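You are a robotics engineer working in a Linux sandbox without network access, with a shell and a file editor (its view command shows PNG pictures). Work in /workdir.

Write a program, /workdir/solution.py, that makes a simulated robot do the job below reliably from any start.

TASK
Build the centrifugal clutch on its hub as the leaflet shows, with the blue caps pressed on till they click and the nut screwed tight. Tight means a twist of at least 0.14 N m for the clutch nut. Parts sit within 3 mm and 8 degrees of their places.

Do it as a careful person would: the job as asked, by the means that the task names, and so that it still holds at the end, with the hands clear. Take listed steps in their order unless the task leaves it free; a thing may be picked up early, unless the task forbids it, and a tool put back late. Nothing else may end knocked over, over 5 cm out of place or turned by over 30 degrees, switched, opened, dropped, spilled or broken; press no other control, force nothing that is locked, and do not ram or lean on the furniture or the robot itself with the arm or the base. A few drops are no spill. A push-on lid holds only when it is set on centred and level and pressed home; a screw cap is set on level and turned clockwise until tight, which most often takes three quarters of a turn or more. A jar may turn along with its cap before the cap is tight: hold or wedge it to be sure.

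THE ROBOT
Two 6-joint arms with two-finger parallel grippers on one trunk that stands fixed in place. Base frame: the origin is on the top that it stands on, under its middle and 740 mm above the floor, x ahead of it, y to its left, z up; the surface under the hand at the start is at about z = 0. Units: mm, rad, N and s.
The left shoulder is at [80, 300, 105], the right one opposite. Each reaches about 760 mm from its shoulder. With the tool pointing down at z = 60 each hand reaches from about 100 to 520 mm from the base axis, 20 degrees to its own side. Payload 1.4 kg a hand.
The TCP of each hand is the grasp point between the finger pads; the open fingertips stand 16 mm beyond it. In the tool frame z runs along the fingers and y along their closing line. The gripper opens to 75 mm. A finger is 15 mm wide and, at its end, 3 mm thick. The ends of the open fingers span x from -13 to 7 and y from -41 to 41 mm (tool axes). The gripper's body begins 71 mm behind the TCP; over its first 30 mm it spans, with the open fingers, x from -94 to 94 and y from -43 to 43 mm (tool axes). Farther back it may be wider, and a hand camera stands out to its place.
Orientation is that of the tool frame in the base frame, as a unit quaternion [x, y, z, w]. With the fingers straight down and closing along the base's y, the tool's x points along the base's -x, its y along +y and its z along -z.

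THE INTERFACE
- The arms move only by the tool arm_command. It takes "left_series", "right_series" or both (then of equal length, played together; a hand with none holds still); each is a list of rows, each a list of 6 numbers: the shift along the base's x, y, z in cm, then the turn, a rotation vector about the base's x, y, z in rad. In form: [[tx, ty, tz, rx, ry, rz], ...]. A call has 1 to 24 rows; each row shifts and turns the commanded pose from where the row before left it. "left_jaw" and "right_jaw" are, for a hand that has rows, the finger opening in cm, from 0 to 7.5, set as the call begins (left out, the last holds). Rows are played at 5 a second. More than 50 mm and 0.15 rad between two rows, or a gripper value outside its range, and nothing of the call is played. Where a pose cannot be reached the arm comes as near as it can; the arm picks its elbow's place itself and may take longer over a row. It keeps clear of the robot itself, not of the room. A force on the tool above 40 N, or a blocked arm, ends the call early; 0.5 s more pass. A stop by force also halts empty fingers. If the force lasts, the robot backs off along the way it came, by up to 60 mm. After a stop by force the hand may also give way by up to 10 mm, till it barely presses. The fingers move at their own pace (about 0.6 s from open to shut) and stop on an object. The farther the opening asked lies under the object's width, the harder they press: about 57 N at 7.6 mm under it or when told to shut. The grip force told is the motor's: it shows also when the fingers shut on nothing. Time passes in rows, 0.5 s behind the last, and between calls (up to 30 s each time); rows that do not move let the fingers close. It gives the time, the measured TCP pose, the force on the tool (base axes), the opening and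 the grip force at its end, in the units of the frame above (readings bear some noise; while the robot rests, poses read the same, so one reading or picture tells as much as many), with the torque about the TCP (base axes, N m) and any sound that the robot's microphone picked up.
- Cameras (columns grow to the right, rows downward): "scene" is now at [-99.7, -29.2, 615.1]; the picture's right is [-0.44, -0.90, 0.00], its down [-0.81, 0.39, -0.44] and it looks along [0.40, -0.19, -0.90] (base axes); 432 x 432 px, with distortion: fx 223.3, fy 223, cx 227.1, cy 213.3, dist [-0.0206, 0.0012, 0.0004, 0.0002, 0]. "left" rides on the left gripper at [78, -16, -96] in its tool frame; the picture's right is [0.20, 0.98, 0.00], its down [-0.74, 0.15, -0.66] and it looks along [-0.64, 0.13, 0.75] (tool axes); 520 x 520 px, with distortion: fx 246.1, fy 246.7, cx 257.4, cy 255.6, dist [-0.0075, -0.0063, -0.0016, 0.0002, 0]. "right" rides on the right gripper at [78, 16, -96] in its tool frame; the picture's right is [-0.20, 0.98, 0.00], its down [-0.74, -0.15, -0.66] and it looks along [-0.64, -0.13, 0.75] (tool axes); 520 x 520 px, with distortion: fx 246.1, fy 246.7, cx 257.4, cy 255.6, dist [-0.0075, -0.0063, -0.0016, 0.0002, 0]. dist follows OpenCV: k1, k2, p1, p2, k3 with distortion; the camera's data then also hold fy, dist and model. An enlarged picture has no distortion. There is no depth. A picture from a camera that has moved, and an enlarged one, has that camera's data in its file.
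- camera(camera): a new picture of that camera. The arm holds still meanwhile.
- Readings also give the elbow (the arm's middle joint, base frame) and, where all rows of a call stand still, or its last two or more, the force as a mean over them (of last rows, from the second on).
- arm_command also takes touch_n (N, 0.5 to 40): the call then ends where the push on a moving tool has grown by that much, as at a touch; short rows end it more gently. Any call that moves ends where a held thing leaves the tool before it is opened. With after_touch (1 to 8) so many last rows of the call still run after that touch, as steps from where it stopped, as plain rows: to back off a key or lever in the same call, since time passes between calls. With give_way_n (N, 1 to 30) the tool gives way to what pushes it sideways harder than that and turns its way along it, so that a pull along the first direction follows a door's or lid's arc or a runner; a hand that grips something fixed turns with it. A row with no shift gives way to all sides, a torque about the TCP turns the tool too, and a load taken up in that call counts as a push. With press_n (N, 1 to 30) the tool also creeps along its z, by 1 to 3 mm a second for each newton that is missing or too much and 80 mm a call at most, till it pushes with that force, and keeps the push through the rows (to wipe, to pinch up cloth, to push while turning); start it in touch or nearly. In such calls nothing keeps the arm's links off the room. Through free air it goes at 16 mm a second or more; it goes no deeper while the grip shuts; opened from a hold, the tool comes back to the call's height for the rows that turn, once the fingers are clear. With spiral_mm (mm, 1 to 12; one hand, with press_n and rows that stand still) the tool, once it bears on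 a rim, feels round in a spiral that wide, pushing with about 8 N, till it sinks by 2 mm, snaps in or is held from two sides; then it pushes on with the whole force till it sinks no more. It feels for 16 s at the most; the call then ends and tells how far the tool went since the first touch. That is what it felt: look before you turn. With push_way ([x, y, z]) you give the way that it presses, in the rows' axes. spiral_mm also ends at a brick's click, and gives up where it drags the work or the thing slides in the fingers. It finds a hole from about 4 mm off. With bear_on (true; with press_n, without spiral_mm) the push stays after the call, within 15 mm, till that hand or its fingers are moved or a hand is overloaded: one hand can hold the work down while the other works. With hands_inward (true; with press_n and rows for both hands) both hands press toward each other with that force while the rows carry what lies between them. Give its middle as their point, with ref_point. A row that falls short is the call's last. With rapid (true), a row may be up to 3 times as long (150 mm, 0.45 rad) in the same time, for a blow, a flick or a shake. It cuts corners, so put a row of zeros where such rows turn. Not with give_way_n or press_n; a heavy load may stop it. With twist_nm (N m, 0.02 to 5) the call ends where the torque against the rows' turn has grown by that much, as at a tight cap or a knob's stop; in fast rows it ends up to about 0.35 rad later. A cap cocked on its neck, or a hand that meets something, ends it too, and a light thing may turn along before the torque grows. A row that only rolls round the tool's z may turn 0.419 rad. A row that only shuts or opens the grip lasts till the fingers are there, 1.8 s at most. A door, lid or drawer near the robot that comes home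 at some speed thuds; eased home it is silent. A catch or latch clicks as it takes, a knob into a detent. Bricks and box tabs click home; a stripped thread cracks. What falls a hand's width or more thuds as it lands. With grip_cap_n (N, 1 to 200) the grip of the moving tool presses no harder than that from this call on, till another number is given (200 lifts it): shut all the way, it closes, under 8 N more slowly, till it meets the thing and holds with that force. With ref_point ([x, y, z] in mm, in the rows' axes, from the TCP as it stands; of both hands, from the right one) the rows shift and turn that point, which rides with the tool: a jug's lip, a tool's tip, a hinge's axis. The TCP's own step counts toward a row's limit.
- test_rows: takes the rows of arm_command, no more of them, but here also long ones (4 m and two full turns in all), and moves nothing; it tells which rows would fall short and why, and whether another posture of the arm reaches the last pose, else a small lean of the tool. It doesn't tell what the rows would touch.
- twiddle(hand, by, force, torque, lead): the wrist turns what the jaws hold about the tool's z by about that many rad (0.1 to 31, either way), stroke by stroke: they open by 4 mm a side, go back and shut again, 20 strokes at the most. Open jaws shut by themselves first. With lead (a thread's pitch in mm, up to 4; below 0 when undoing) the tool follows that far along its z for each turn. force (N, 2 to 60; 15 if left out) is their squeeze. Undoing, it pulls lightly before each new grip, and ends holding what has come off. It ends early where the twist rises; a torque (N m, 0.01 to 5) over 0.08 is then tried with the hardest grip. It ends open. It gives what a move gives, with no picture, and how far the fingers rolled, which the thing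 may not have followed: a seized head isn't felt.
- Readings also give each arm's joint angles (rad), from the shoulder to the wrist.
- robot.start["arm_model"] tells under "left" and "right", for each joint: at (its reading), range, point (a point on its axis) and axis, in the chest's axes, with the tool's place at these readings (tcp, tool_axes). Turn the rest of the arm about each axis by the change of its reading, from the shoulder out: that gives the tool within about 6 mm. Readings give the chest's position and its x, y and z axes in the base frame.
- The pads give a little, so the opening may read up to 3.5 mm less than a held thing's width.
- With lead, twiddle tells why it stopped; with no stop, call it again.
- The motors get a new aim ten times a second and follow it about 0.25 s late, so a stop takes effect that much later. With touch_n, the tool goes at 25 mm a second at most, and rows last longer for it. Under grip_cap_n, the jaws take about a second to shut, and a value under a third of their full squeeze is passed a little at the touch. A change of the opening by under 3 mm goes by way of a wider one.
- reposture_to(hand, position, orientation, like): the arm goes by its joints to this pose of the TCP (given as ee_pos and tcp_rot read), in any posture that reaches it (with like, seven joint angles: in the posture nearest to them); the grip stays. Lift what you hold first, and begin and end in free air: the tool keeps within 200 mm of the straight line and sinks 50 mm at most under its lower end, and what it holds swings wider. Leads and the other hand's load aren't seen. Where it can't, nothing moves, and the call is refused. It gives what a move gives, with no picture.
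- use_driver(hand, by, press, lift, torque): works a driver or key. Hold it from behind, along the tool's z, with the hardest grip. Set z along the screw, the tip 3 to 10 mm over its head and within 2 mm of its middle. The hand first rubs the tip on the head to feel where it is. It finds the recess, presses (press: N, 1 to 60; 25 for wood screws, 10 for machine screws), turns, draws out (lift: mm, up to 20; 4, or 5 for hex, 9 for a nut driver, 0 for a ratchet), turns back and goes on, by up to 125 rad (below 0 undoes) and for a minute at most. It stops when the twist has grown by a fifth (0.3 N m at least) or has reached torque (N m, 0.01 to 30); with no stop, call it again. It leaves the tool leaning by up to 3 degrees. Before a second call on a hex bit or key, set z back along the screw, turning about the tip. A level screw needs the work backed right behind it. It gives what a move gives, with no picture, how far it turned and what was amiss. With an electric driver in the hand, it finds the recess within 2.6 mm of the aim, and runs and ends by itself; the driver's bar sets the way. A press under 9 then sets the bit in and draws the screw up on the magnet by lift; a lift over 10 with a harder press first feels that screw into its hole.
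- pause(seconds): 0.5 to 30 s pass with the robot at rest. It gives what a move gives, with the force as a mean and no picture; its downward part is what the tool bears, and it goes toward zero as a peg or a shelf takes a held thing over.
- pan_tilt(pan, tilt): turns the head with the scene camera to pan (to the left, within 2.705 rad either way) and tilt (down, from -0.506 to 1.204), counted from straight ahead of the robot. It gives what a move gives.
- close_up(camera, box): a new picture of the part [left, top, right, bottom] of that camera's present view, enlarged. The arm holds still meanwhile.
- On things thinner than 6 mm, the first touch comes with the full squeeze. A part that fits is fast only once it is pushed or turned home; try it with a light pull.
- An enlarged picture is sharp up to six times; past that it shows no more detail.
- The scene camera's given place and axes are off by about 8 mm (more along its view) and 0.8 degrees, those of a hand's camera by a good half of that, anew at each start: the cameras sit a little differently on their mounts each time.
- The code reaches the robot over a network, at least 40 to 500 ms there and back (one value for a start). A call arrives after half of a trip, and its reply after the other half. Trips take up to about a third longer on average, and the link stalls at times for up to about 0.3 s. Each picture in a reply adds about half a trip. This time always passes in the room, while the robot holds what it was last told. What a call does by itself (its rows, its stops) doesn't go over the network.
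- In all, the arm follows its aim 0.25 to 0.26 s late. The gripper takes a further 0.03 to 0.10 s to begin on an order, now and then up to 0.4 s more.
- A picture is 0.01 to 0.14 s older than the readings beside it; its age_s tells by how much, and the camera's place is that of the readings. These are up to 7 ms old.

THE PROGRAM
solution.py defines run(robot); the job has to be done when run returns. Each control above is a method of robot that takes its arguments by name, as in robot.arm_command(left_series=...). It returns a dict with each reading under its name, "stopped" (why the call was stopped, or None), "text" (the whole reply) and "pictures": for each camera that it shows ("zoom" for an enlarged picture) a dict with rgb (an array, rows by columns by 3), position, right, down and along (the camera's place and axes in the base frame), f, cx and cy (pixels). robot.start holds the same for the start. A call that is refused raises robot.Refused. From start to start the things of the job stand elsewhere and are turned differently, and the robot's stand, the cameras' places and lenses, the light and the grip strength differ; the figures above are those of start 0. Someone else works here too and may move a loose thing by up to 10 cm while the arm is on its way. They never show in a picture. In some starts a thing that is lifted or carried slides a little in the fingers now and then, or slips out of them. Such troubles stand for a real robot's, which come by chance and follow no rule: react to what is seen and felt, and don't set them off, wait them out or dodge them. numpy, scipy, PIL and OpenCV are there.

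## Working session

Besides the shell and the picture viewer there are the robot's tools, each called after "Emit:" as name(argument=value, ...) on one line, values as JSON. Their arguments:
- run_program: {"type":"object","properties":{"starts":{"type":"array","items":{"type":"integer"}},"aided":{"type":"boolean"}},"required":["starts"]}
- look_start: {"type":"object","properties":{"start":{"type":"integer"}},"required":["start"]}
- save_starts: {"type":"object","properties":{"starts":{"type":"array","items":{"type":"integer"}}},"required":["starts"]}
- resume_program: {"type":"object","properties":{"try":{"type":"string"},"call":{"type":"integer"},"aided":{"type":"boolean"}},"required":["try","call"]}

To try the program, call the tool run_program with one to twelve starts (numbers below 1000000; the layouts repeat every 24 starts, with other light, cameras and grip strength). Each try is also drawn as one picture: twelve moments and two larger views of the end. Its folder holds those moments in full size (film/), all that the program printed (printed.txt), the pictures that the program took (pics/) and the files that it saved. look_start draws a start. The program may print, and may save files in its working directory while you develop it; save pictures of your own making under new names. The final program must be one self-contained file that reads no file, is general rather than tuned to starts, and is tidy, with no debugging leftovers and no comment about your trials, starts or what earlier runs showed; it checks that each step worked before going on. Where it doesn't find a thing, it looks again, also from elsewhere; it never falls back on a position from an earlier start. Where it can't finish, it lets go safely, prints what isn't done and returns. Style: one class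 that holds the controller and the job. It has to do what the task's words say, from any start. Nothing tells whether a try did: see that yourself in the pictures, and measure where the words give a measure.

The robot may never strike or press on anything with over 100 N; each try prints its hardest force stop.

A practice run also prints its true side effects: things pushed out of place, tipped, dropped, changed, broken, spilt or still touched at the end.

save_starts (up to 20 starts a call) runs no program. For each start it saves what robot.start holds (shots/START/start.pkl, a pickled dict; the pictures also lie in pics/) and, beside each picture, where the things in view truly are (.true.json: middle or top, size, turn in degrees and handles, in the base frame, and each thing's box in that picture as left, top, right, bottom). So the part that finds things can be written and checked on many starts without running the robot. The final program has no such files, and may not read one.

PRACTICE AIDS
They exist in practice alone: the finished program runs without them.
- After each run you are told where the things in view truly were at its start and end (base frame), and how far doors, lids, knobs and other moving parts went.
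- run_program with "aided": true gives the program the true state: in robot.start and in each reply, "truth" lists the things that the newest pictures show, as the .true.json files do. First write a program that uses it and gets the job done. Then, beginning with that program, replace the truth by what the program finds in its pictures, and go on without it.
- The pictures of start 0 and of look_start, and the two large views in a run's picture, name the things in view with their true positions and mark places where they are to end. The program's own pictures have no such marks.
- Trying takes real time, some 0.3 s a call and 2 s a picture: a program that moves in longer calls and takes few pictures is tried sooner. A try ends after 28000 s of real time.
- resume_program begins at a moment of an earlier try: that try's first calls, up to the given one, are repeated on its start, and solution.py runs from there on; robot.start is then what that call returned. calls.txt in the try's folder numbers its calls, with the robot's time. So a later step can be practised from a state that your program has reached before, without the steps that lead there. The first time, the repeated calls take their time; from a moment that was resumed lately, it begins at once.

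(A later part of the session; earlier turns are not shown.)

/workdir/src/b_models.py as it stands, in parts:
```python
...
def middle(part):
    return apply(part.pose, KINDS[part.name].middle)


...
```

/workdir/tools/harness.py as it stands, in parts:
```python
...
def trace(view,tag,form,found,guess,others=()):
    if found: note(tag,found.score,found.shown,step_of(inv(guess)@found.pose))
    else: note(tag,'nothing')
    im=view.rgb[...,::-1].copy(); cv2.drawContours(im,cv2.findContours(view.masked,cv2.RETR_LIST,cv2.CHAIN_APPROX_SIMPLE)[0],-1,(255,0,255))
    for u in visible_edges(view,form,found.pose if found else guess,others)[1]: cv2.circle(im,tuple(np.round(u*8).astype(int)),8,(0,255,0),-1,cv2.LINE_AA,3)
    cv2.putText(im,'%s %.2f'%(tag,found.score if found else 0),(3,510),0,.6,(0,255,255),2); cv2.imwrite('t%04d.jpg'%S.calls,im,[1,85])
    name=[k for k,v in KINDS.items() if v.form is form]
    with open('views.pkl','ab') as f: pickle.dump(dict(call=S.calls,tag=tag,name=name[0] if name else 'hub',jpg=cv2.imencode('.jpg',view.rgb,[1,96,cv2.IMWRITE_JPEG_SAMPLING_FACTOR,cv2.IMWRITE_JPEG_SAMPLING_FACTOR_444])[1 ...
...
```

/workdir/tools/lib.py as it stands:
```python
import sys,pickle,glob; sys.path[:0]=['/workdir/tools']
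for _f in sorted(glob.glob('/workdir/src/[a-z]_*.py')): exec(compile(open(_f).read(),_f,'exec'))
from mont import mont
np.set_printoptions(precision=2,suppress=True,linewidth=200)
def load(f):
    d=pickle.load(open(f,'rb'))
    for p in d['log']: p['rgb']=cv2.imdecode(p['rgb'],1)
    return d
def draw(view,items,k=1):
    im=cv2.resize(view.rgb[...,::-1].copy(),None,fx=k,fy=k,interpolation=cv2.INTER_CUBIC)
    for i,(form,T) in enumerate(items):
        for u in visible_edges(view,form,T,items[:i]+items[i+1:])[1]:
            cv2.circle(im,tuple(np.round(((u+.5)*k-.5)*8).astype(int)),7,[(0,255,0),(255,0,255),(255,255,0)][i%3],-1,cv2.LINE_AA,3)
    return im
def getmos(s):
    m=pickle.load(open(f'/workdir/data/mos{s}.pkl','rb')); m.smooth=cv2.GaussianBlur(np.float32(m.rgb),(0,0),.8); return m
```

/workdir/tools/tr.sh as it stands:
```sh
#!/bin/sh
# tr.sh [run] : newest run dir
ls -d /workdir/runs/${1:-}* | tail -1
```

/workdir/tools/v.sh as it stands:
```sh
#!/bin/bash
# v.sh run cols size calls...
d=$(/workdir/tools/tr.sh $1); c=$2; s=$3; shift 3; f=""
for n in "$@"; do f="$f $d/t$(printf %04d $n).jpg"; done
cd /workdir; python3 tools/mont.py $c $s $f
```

Emit:
run_program(starts=[71])

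```text
start 71: the program ran to its end; ended at 1337 s after 900 calls; force stops 0; side effects: cl nut is still touched; picture: runs/035_start71/film.png
truly, at the start (base frame, mm): bronze pivot bush middle [218.0, 209.0, 17.0], turned -169.0 degrees; clutch shoe middle [153.0, -255.0, 8.0], turned 88.0 degrees; rubber damper middle [397.0, 143.0, 6.0], turned -91.0 degrees; clutch shoe middle [267.0, -342.0, 8.0], turned 106.0 degrees; bronze pivot bush middle [310.0, 295.0, 8.0], turned 149.0 degrees; rubber damper middle [418.0, -122.0, 7.0], turned -86.0 degrees; clutch shoe middle [358.0, -338.0, 8.0], turned 78.0 degrees; side plate middle [132.0, -459.0, 6.0], turned 29.0 degrees; needle bearing middle [283.0, 240.0, 11.0], turned 0.0 degrees; sprocket drum middle [433.0, -523.0, 24.0], turned -151.0 degrees; thrust washer middle [293.0, 76.0, 15.0], turned -74.0 degrees; clutch nut middle [446.0, 240.0, 8.0], turned 28.0 degrees; clutch leaflet middle [613.0, -125.0, 133.0], turned -91.0 degrees; hand cleaner tin middle [665.0, 270.0, 50.0], turned -100.0 degrees; rusty recoil spring middle [570.0, 520.0, 7.0], turned -90.0 degrees; scrap tray middle [170.0, 515.0, 14.0], turned -90.0 degrees
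truly, at the end (base frame, mm): needle bearing middle [310.0, -130.0, 65.0], turned 116.0 degrees; sprocket drum middle [309.0, -130.0, 65.0], turned -106.0 degrees; thrust washer middle [293.0, 76.0, 15.0], turned -74.0 degrees; clutch nut middle [446.0, 239.0, 17.0], turned 28.0 degrees; hand cleaner tin middle [665.0, 270.0, 50.0], turned -100.0 degrees; scrap tray middle [170.0, 515.0, 14.0], turned -90.0 degrees; clutch leaflet middle [613.0, -125.0, 133.0], turned -91.0 degrees
Trying again: no hand can take a bearing.
Trying again: the drum is not where it was seen.
Trying again: the washer is not where it was seen.
Trying again: no hand can take a washer.
Trying again: the washer is not where it was seen.
```

```bash
cd /workdir; cat > tools/sh.sh <<'E'
#!/bin/sh
grep -v -E "^[0-9]+ (sight [0-9.]+ 0.(5[5-9]|[6789])|pick|load 0.(5[89]|[6789])|settled|grip|lowered|pressed|fingers 0.[789]|jig 0.[789]|PLAN [a-z]+ [0-3]\.|stroke [0-9]+ (10|9[5-9])|TEXT arm_command heard: snap)" $(/workdir/tools/tr.sh $1)/trace.txt | awk '$2=="CK"{next} $2=="INSPECT"{printf "%s:%s%s %s %s ", $1,$3,$4,$5,$6; n=1; next} {if(n)print ""; n=0; print}' | cut -c1-600
E
tools/sh.sh 034; tools/sh.sh 035
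```

```text
31 SURVEY 17 cap 0.89T damper 0.50T
41 SURVEY 17 cap 0.89T damper 0.50T
49 SURVEY 17 cap 0.89T ~bush 0.51T damper 0.50T
60 SURVEY 17 cap 0.89T ~bush 0.51T damper 0.50T
66 SURVEY 17 cap 0.89T ~bush 0.51T damper 0.50T
87:bush[-0.6 0.3 1.4] 111:bush[-0.6 0.7 1.5] 132:bush[-0.3 0.8 1.3] 155:damper[-0.0 0.0 0.8] 180:damper[0.2 0.0 0.7] 
180 PLAN damper inf 7.71
183 sight 3.7 0.22 0.88 [-2.4 3.3 0.8 2.7 0.3 0.0]
183 TROUBLE the damper is not where it was seen
204 SURVEY 1 damper 0.49T
212 SURVEY 1 damper 0.50T
220 SURVEY 1 damper 0.50T
229 SURVEY 1 damper 0.50T
235 SURVEY 1 damper 0.50T
239 sight 2.5 0.30 0.32 [3.4 -4.9 -1.7 0.5 -0.1 0.0]
239 PLAN damper inf inf
239 TROUBLE no hand can take a damper
260 SURVEY 1 damper 0.49T
268 SURVEY 1 damper 0.49T
276 SURVEY 1 damper 0.49T
285 SURVEY 1 damper 0.49T
291 SURVEY 1 damper 0.51T
295 sight 2.5 0.33 0.86 [-0.9 -5.1 9.7 -0.2 1.3 0.0]
295 PLAN damper inf inf
295 TROUBLE no hand can take a damper
316 SURVEY 1 damper 0.49T
324 SURVEY 1 damper 0.50T
332 SURVEY 1 damper 0.50T
341 SURVEY 1 damper 0.50T
347 SURVEY 1 damper 0.50T
351 sight 2.5 0.38 0.86 [1.3 8.9 7.9 0.5 0.5 -0.0]
351 PLAN damper inf inf
351 TROUBLE no hand can take a damper
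351 harness.py", line 60, in go
    try: f()
         ~^^
  File "/workdir/tools/harness.py", line 56, in f
    undone=b.build(); b.insist(b.withdraw,tries=4); note('UNDONE',str(undone))
  File "/workdir/src/e_job.py", line 712, in build
    if not self.insist(self.fit_one, name, left, tries=12):
           ~~~~~~~~~~~^^^^^^^^^^^^^^^^^^^^^^^^^^^^^^^^^^^^
  File "/workdir/src/e_job.py", line 665, in insist
    note("TROUBLE", trouble)
    ~~~~^^^^^^^^^^^^^^^^^^^^
  File "/workdir/tools/harness.py", line 27, in note
    if a[0]=='TROUBLE' and S.troubles>=4: raise KeyboardInterrupt('troubles')
                                          ^^^^^^^^^^^^^^^^^^^^^^^^^^^^^^^^^^^
KeyboardInterrupt: troubles

351 END t=782 20:47:37 {'close_up': 118, 'arm_command': 299, 'pan_tilt': 1, 'camera': 21}
34 SURVEY 16 damper 0.75T bush 0.64 ~nut 0.57T washer 0.56 ~nut 0.51T bearing 0.43T
42 SURVEY 16 damper 0.75T bush 0.64 ~nut 0.57T washer 0.56 bearing 0.52T ~nut 0.51T
49 SURVEY 16 damper 0.75T bush 0.64 ~nut 0.57T washer 0.56 bearing 0.52T ~nut 0.51T
53 SURVEY 16 damper 0.75T ~drum 0.66 bush 0.64 ~nut 0.57T washer 0.56 bearing 0.52T ~nut 0.51T
61 SURVEY 16 damper 0.75T ~drum 0.66 bush 0.64 ~nut 0.57T washer 0.56 bearing 0.52T ~nut 0.51T
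88:bush[-0.1 -0.2 1.3] 115:bush[-0.2 0.7 1.2] 142:bush[-1.0 -0.2 0.9] 168:damper[-0.8 -0.0 1.1] 
179 load 0.57 0.60 [0.3 -0.0 1.7 0.1 1.2 0.0]
183 load 0.57 0.59 [0.3 -0.0 0.2 0.3 0.2 -0.0]
203:damper[0.2 0.0 0.7] 
203 PLAN damper inf 3.69
240 SURVEY 1 damper 0.72T
240 PLAN damper inf 3.71
249 load 0.57 0.48 [0.4 0.1 0.5 -0.1 0.4 0.0]
275 SURVEY 1 
299:damper[-0.6 -0.2 1.2] 327:shoe[0.3 0.8 -0.1] 351:shoe[-0.5 0.4 -0.4] 
351 PLAN shoe inf 6.01
390 SURVEY 1 
421:shoe[0.6 -0.0 -0.1] 
442 SURVEY 0 
450 SURVEY 1 plate 0.60
474:plate[0.0 -0.3 0.6] 499:cap[-0.1 0.1 2.1] 529:cap[-0.1 0.1 1.9] 561:cap[-0.0 0.3 1.6] 
569 PLAN bearing inf inf
569 TROUBLE no hand can take a bearing
593 SURVEY 1 bearing 0.52T
600 SURVEY 1 bearing 0.52T
607 SURVEY 1 bearing 0.52T
613 SURVEY 1 bearing 0.52T
618 SURVEY 1 bearing 0.52T
622 sight 2.5 0.19 0.49 [1.8 3.5 1.2 -1.5 0.5 0.0]
622 PLAN bearing inf 5.49
661 SURVEY 1 
686:bearing[-0.1 0.1 0.3] 
688 sight 3.3 0.10 0.94 [-1.2 15.7 -5.9 -0.3 -1.2 13.3]
688 TROUBLE the drum is not where it was seen
712 SURVEY 1 
744 sight 1.1 0.54 0.22 [0.5 -0.3 -0.5 0.1 0.1 -0.0]
745:drum[-1.5 -0.4 -0.9] 
745 PLAN washer 9.40 5.53
748 sight 3.3 0.04 1.00 [-3.2 -12.3 -2.6 -1.5 -0.6 0.0]
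748 TROUBLE the washer is not where it was seen
772 SURVEY 1 washer 0.39
779 SURVEY 1 washer 0.39
786 SURVEY 1 washer 0.39
791 SURVEY 1 washer 0.39
795 sight 2.5 0.50 0.88 [-5.3 0.9 0.9 0.2 2.9 0.0]
795 PLAN washer inf inf
795 TROUBLE no hand can take a washer
819 SURVEY 1 washer 0.40
826 SURVEY 1 washer 0.40
833 SURVEY 1 washer 0.40
838 SURVEY 1 washer 0.40
842 sight 2.5 0.50 0.86 [-2.5 1.9 -0.2 1.6 1.7 -0.0]
842:washer[-3.0 -0.4 -0.2] 
842 PLAN washer 5.67 5.67
844 sight 3.2 0.46 0.85 [-0.1 0.5 0.7 2.9 -0.4 0.0]
844 TROUBLE the washer is not where it was seen
868 SURVEY 1 washer 0.40
875 SURVEY 1 washer 0.40
882 SURVEY 1 washer 0.40
887 SURVEY 1 washer 0.40
891 sight 2.5 0.50 0.86 [-2.4 1.8 -0.2 1.4 1.8 -0.0]
891:washer[-2.9 -0.4 -0.2] 
891 PLAN nut inf 2.22
901 dir/src/e_job.py", line 463, in pick
    self.sight_load(arm)
    ~~~~~~~~~~~~~~~^^^^^
  File "/workdir/src/e_job.py", line 226, in sight_load
    view = self.hand_view(arm, sort.form, guess, 6)
  File "/workdir/src/e_job.py", line 145, in hand_view
    return self.enlarge(arm.side, arm.view, pixels)
           ~~~~~~~~~~~~^^^^^^^^^^^^^^^^^^^^^^^^^^^^
  File "/workdir/src/e_job.py", line 138, in enlarge
    reply = self.robot.close_up(camera=camera, box=[left, top, left + size, top + size])
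  File "/workdir/tools/harness.py", line 10, in f
    if S.calls>S.limit: raise KeyboardInterrupt('call limit')
                        ^^^^^^^^^^^^^^^^^^^^^^^^^^^^^^^^^^^^^
KeyboardInterrupt: call limit

901 END t=1609 21:15:40 {'close_up': 318, 'arm_command': 808, 'pan_tilt': 1, 'camera': 32}
```

```bash
cd /workdir; cat tools/mont.py; python3 -c "
import cv2
im=cv2.imread('runs/034_start33/t0031.jpg'); print(im.shape); cv2.imwrite('view/a.jpg',cv2.resize(im,None,fx=.75,fy=.75,interpolation=cv2.INTER_AREA))"; tools/v.sh 034 3 500 41 49 60 66 183 239
```

```text
import cv2, numpy as np, sys
def mont(ims, cols, size=None, out='view/m.png', labels=None):
    ims=[cv2.imread(i) if isinstance(i,str) else i.copy() for i in ims]
    if size: ims=[cv2.resize(i,(size,int(size*i.shape[0]/i.shape[1])),interpolation=cv2.INTER_AREA if i.shape[1]>size else cv2.INTER_CUBIC) for i in ims]
    h=max(i.shape[0] for i in ims); w=max(i.shape[1] for i in ims)
    rows=(len(ims)+cols-1)//cols
    M=np.zeros((rows*h,cols*w,3),np.uint8)
    for k,i in enumerate(ims):
        if labels: cv2.putText(i,str(labels[k]),(3,14),0,0.45,(0,255,255),1)
        M[k//cols*h:k//cols*h+i.shape[0],k%cols*w:k%cols*w+i.shape[1]]=i
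    cv2.imwrite(out,M)
if __name__=='__main__':
    f=sys.argv[3:]
    mont(f,int(sys.argv[1]),int(sys.argv[2]),labels=[x.split('/')[-1][:-4] for x in f])
(1235, 2294, 3)
```

View /workdir/view/a.jpg

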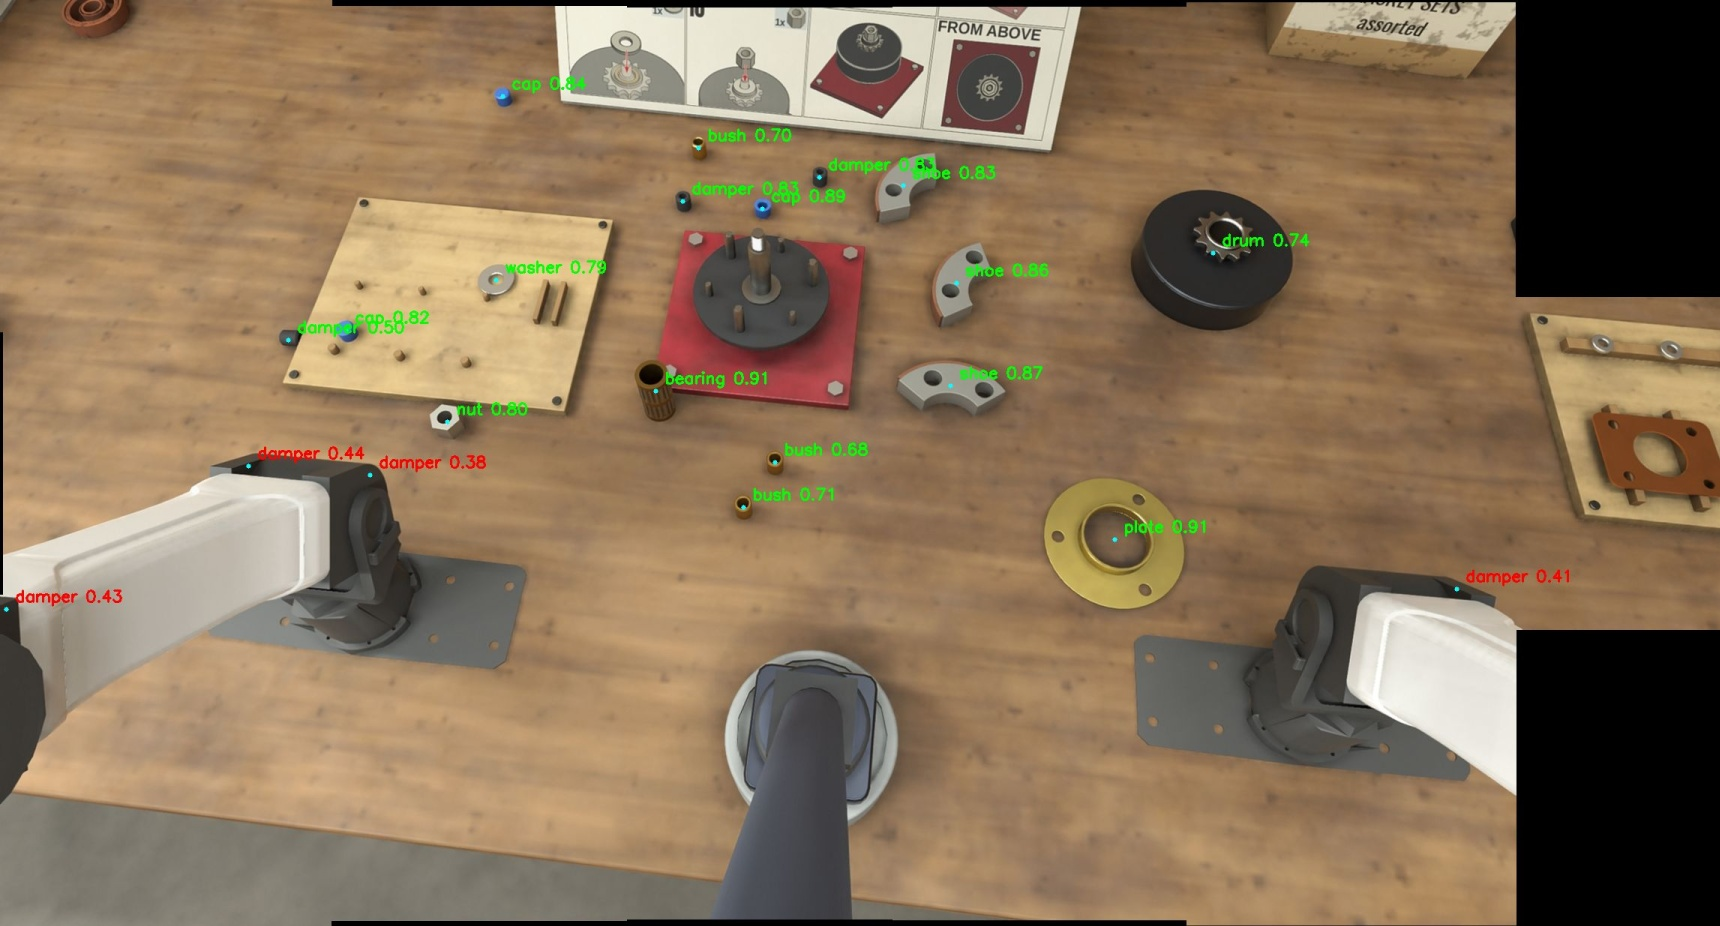

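View /workdir/view/m.png

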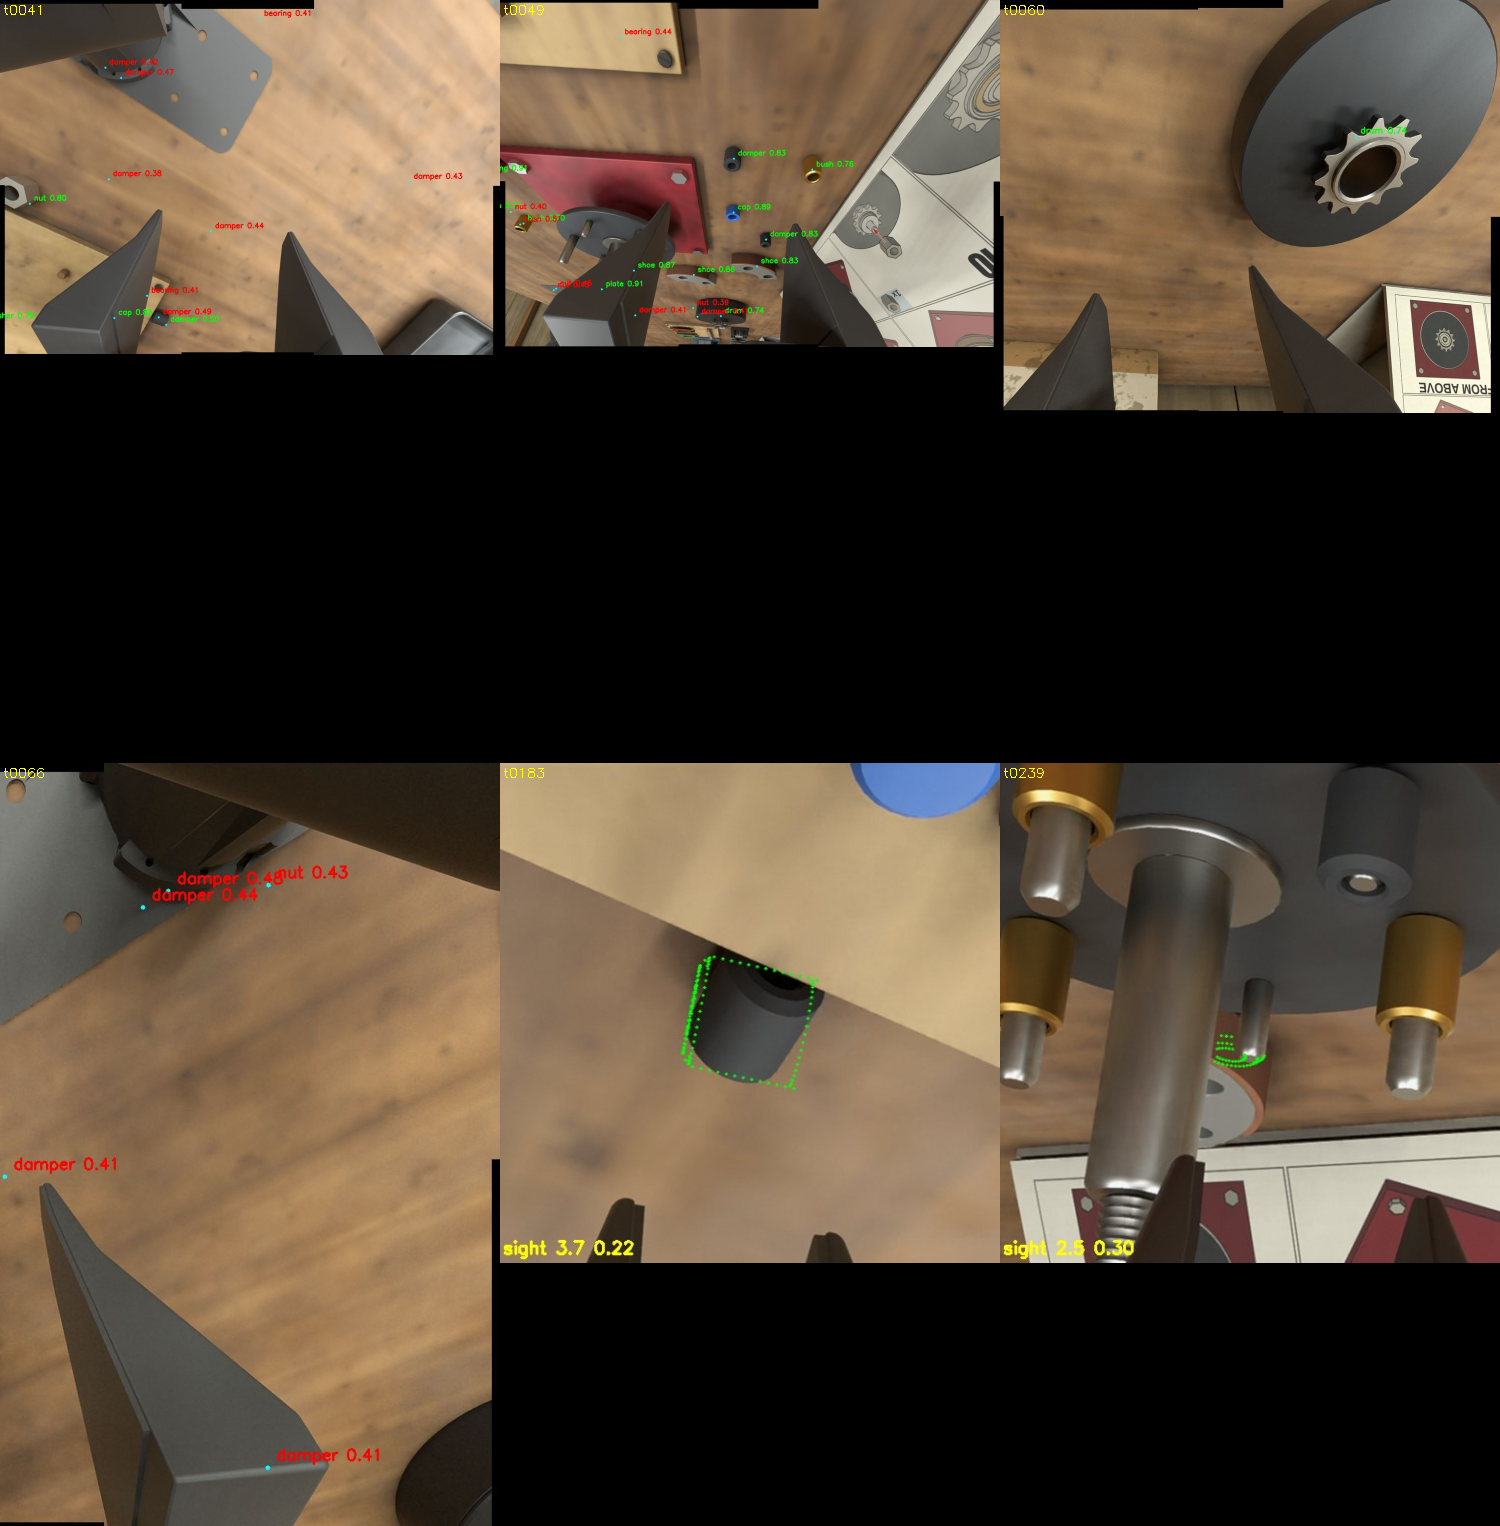

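```bash
cd /workdir; python3 -c "
import cv2
im=cv2.imread('runs/035_start71/t0034.jpg'); print(im.shape); cv2.imwrite('view/a.jpg',cv2.resize(im[:900],None,fx=.7,fy=.7,interpolation=cv2.INTER_AREA))"; grep -E "^(20[3-9]|21[0-9]|24[0-9]|25[0-5]|62[2-9]|63[0-9]) " runs/035_start71/trace.txt | cut -c1-110; tools/v.sh 035 4 330 206 213 243 249 625 631 688 748
```

```text
(1619, 2198, 3)
203 sight 2.5 0.62 1.00 [-0.1 0.1 0.7 -0.1 0.3 -0.0]
203 INSPECT damper [0.2 0.0 0.7] 0.28
203 CK t=549 clock 395.20
203 PLAN damper inf 3.69
206 sight 3.3 0.71 1.00 [0.3 -0.9 1.4 1.6 -0.4 0.0]
208 sight 1.6 0.70 1.00 [0.3 -0.1 0.1 -1.8 -0.3 0.0]
211 pick damper [-0.1 0.6 -0.6 0.1 0.2 -0.2]
212 grip 10.40 22.80
214 load 0.85 0.50 [0.3 -0.9 0.5 0.6 0.0 -0.0]
240 SURVEY 1 damper 0.72T
240 PLAN damper inf 3.71
242 sight 3.4 0.62 0.90 [1.9 0.0 -2.5 2.0 0.2 0.0]
244 sight 1.7 0.60 0.91 [0.1 -0.0 -0.3 0.1 0.0 -0.0]
246 pick damper [-0.1 -0.2 -0.6 -0.0 -0.2 0.3]
247 grip 10.80 21.90
249 load 0.57 0.48 [0.4 0.1 0.5 -0.1 0.4 0.0]
622 sight 2.5 0.19 0.49 [1.8 3.5 1.2 -1.5 0.5 0.0]
622 PLAN bearing inf 5.49
626 sight 3.4 0.80 0.96 [-2.0 -1.5 0.8 -0.9 0.1 0.0]
628 sight 1.8 0.79 0.96 [-0.0 0.2 0.1 0.3 -0.1 0.0]
631 pick bearing [-0.1 0.3 0.0 0.3 -0.2 0.0]
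632 grip 22.20 31.40
634 load 0.80 0.73 [-0.1 0.8 0.1 -0.2 0.1 0.0][ WARN:0@0.007] global loadsave.cpp:275 findDecoder imread_('/workdir/runs/035_start71/t0213.jpg'): can't open/read file: check file path/integrity
[ WARN:0@0.007] global loadsave.cpp:275 findDecoder imread_('/workdir/runs/035_start71/t0243.jpg'): can't open/read file: check file path/integrity
[ WARN:0@0.008] global loadsave.cpp:275 findDecoder imread_('/workdir/runs/035_start71/t0625.jpg'): can't open/read file: check file path/integrity
[ WARN:0@0.008] global loadsave.cpp:275 findDecoder imread_('/workdir/runs/035_start71/t0631.jpg'): can't open/read file: check file path/integrity
Traceback (most recent call last):
  File "/workdir/tools/mont.py", line 14, in <module>
    mont(f,int(sys.argv[1]),int(sys.argv[2]),labels=[x.split('/')[-1][:-4] for x in f])
    ~~~~^^^^^^^^^^^^^^^^^^^^^^^^^^^^^^^^^^^^^^^^^^^^^^^^^^^^^^^^^^^^^^^^^^^^^^^^^^^^^^^
  File "/workdir/tools/mont.py", line 4, in mont
    if size: ims=[cv2.resize(i,(size,int(size*i.shape[0]/i.shape[1])),interpolation=cv2.INTER_AREA if i.shape[1]>size else cv2.INTER_CUBIC) for i in ims]
                                              ^^^^^^^
AttributeError: 'NoneType' object has no attribute 'shape'
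```

View /workdir/view/a.jpg

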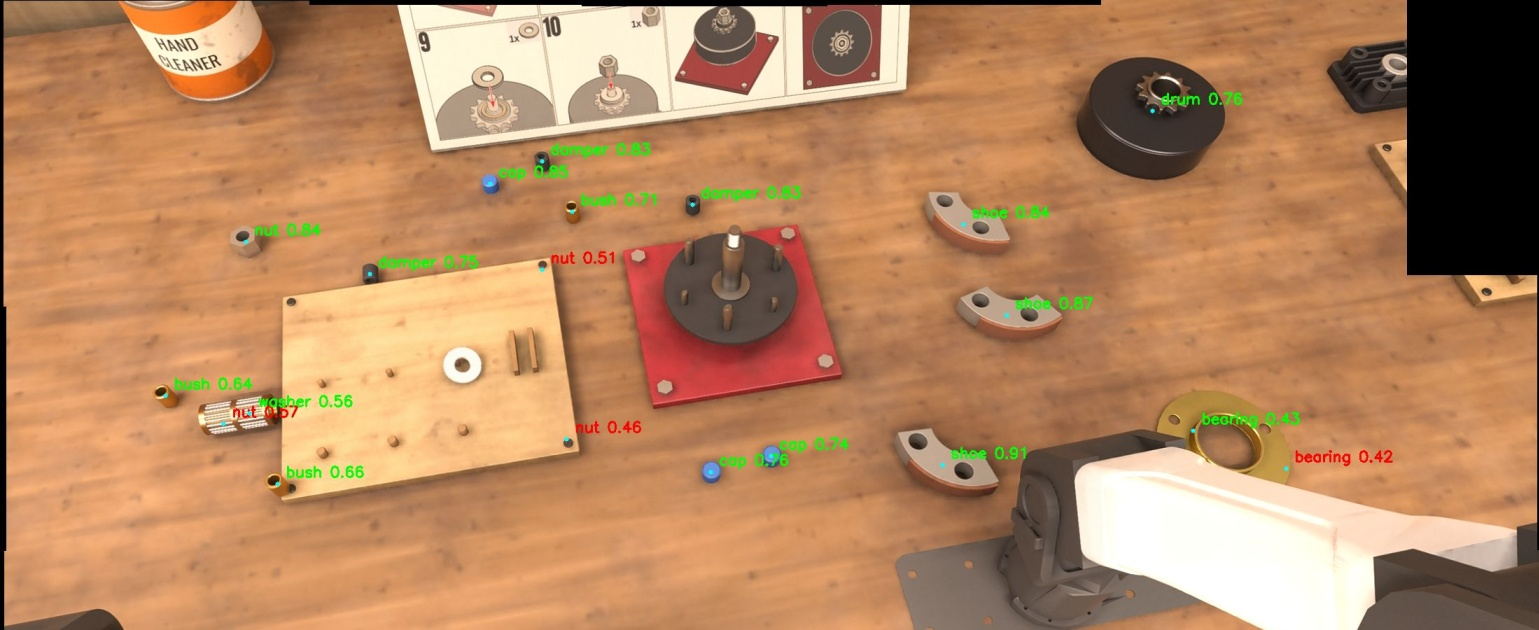

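```bash
cd /workdir; tools/v.sh 035 4 330 206 214 242 249 626 634 688 842; python3 - <<'E'
import sys; sys.path.insert(0,'/workdir/tools')
from lib import *
for c in (61,569,686,745):
    try: d=pickle.load(open('runs/035_start71/ck%d.pkl'%c,'rb'))
    except Exception as e: print(e); continue
    print(c,d['hub'][:3,3],[(p.name,middle(p).round(),round(p.merit,2)) for p in d['loose'] if p.name in('drum','washer')])
import cv2
a=cv2.imread('runs/035_start71/t0661.jpg')[:700,500:2100]; b=cv2.imread('runs/035_start71/t0712.jpg')[:700,500:2100]
cv2.imwrite('view/a.jpg',cv2.resize(np.hstack([a,b]),None,fx=.45,fy=.45,interpolation=cv2.INTER_AREA))
E
```

```text
61 [ 318.31 -115.28    0.  ] [('drum', array([ 449., -506.,   24.]), np.float64(0.76)), ('washer', array([288., 252.,   2.]), np.float64(0.56))]
569 [ 318.31 -115.28    0.  ] [('drum', array([ 449., -506.,   24.]), np.float64(0.76)), ('washer', array([288., 252.,   2.]), np.float64(0.56))]
686 [ 318.31 -115.28    0.  ] [('drum', array([ 449., -506.,   24.]), np.float64(0.76)), ('washer', array([288., 252.,   2.]), np.float64(0.56))]
745 [ 318.31 -115.28    0.  ] [('washer', array([288., 252.,   2.]), np.float64(0.56))]
```

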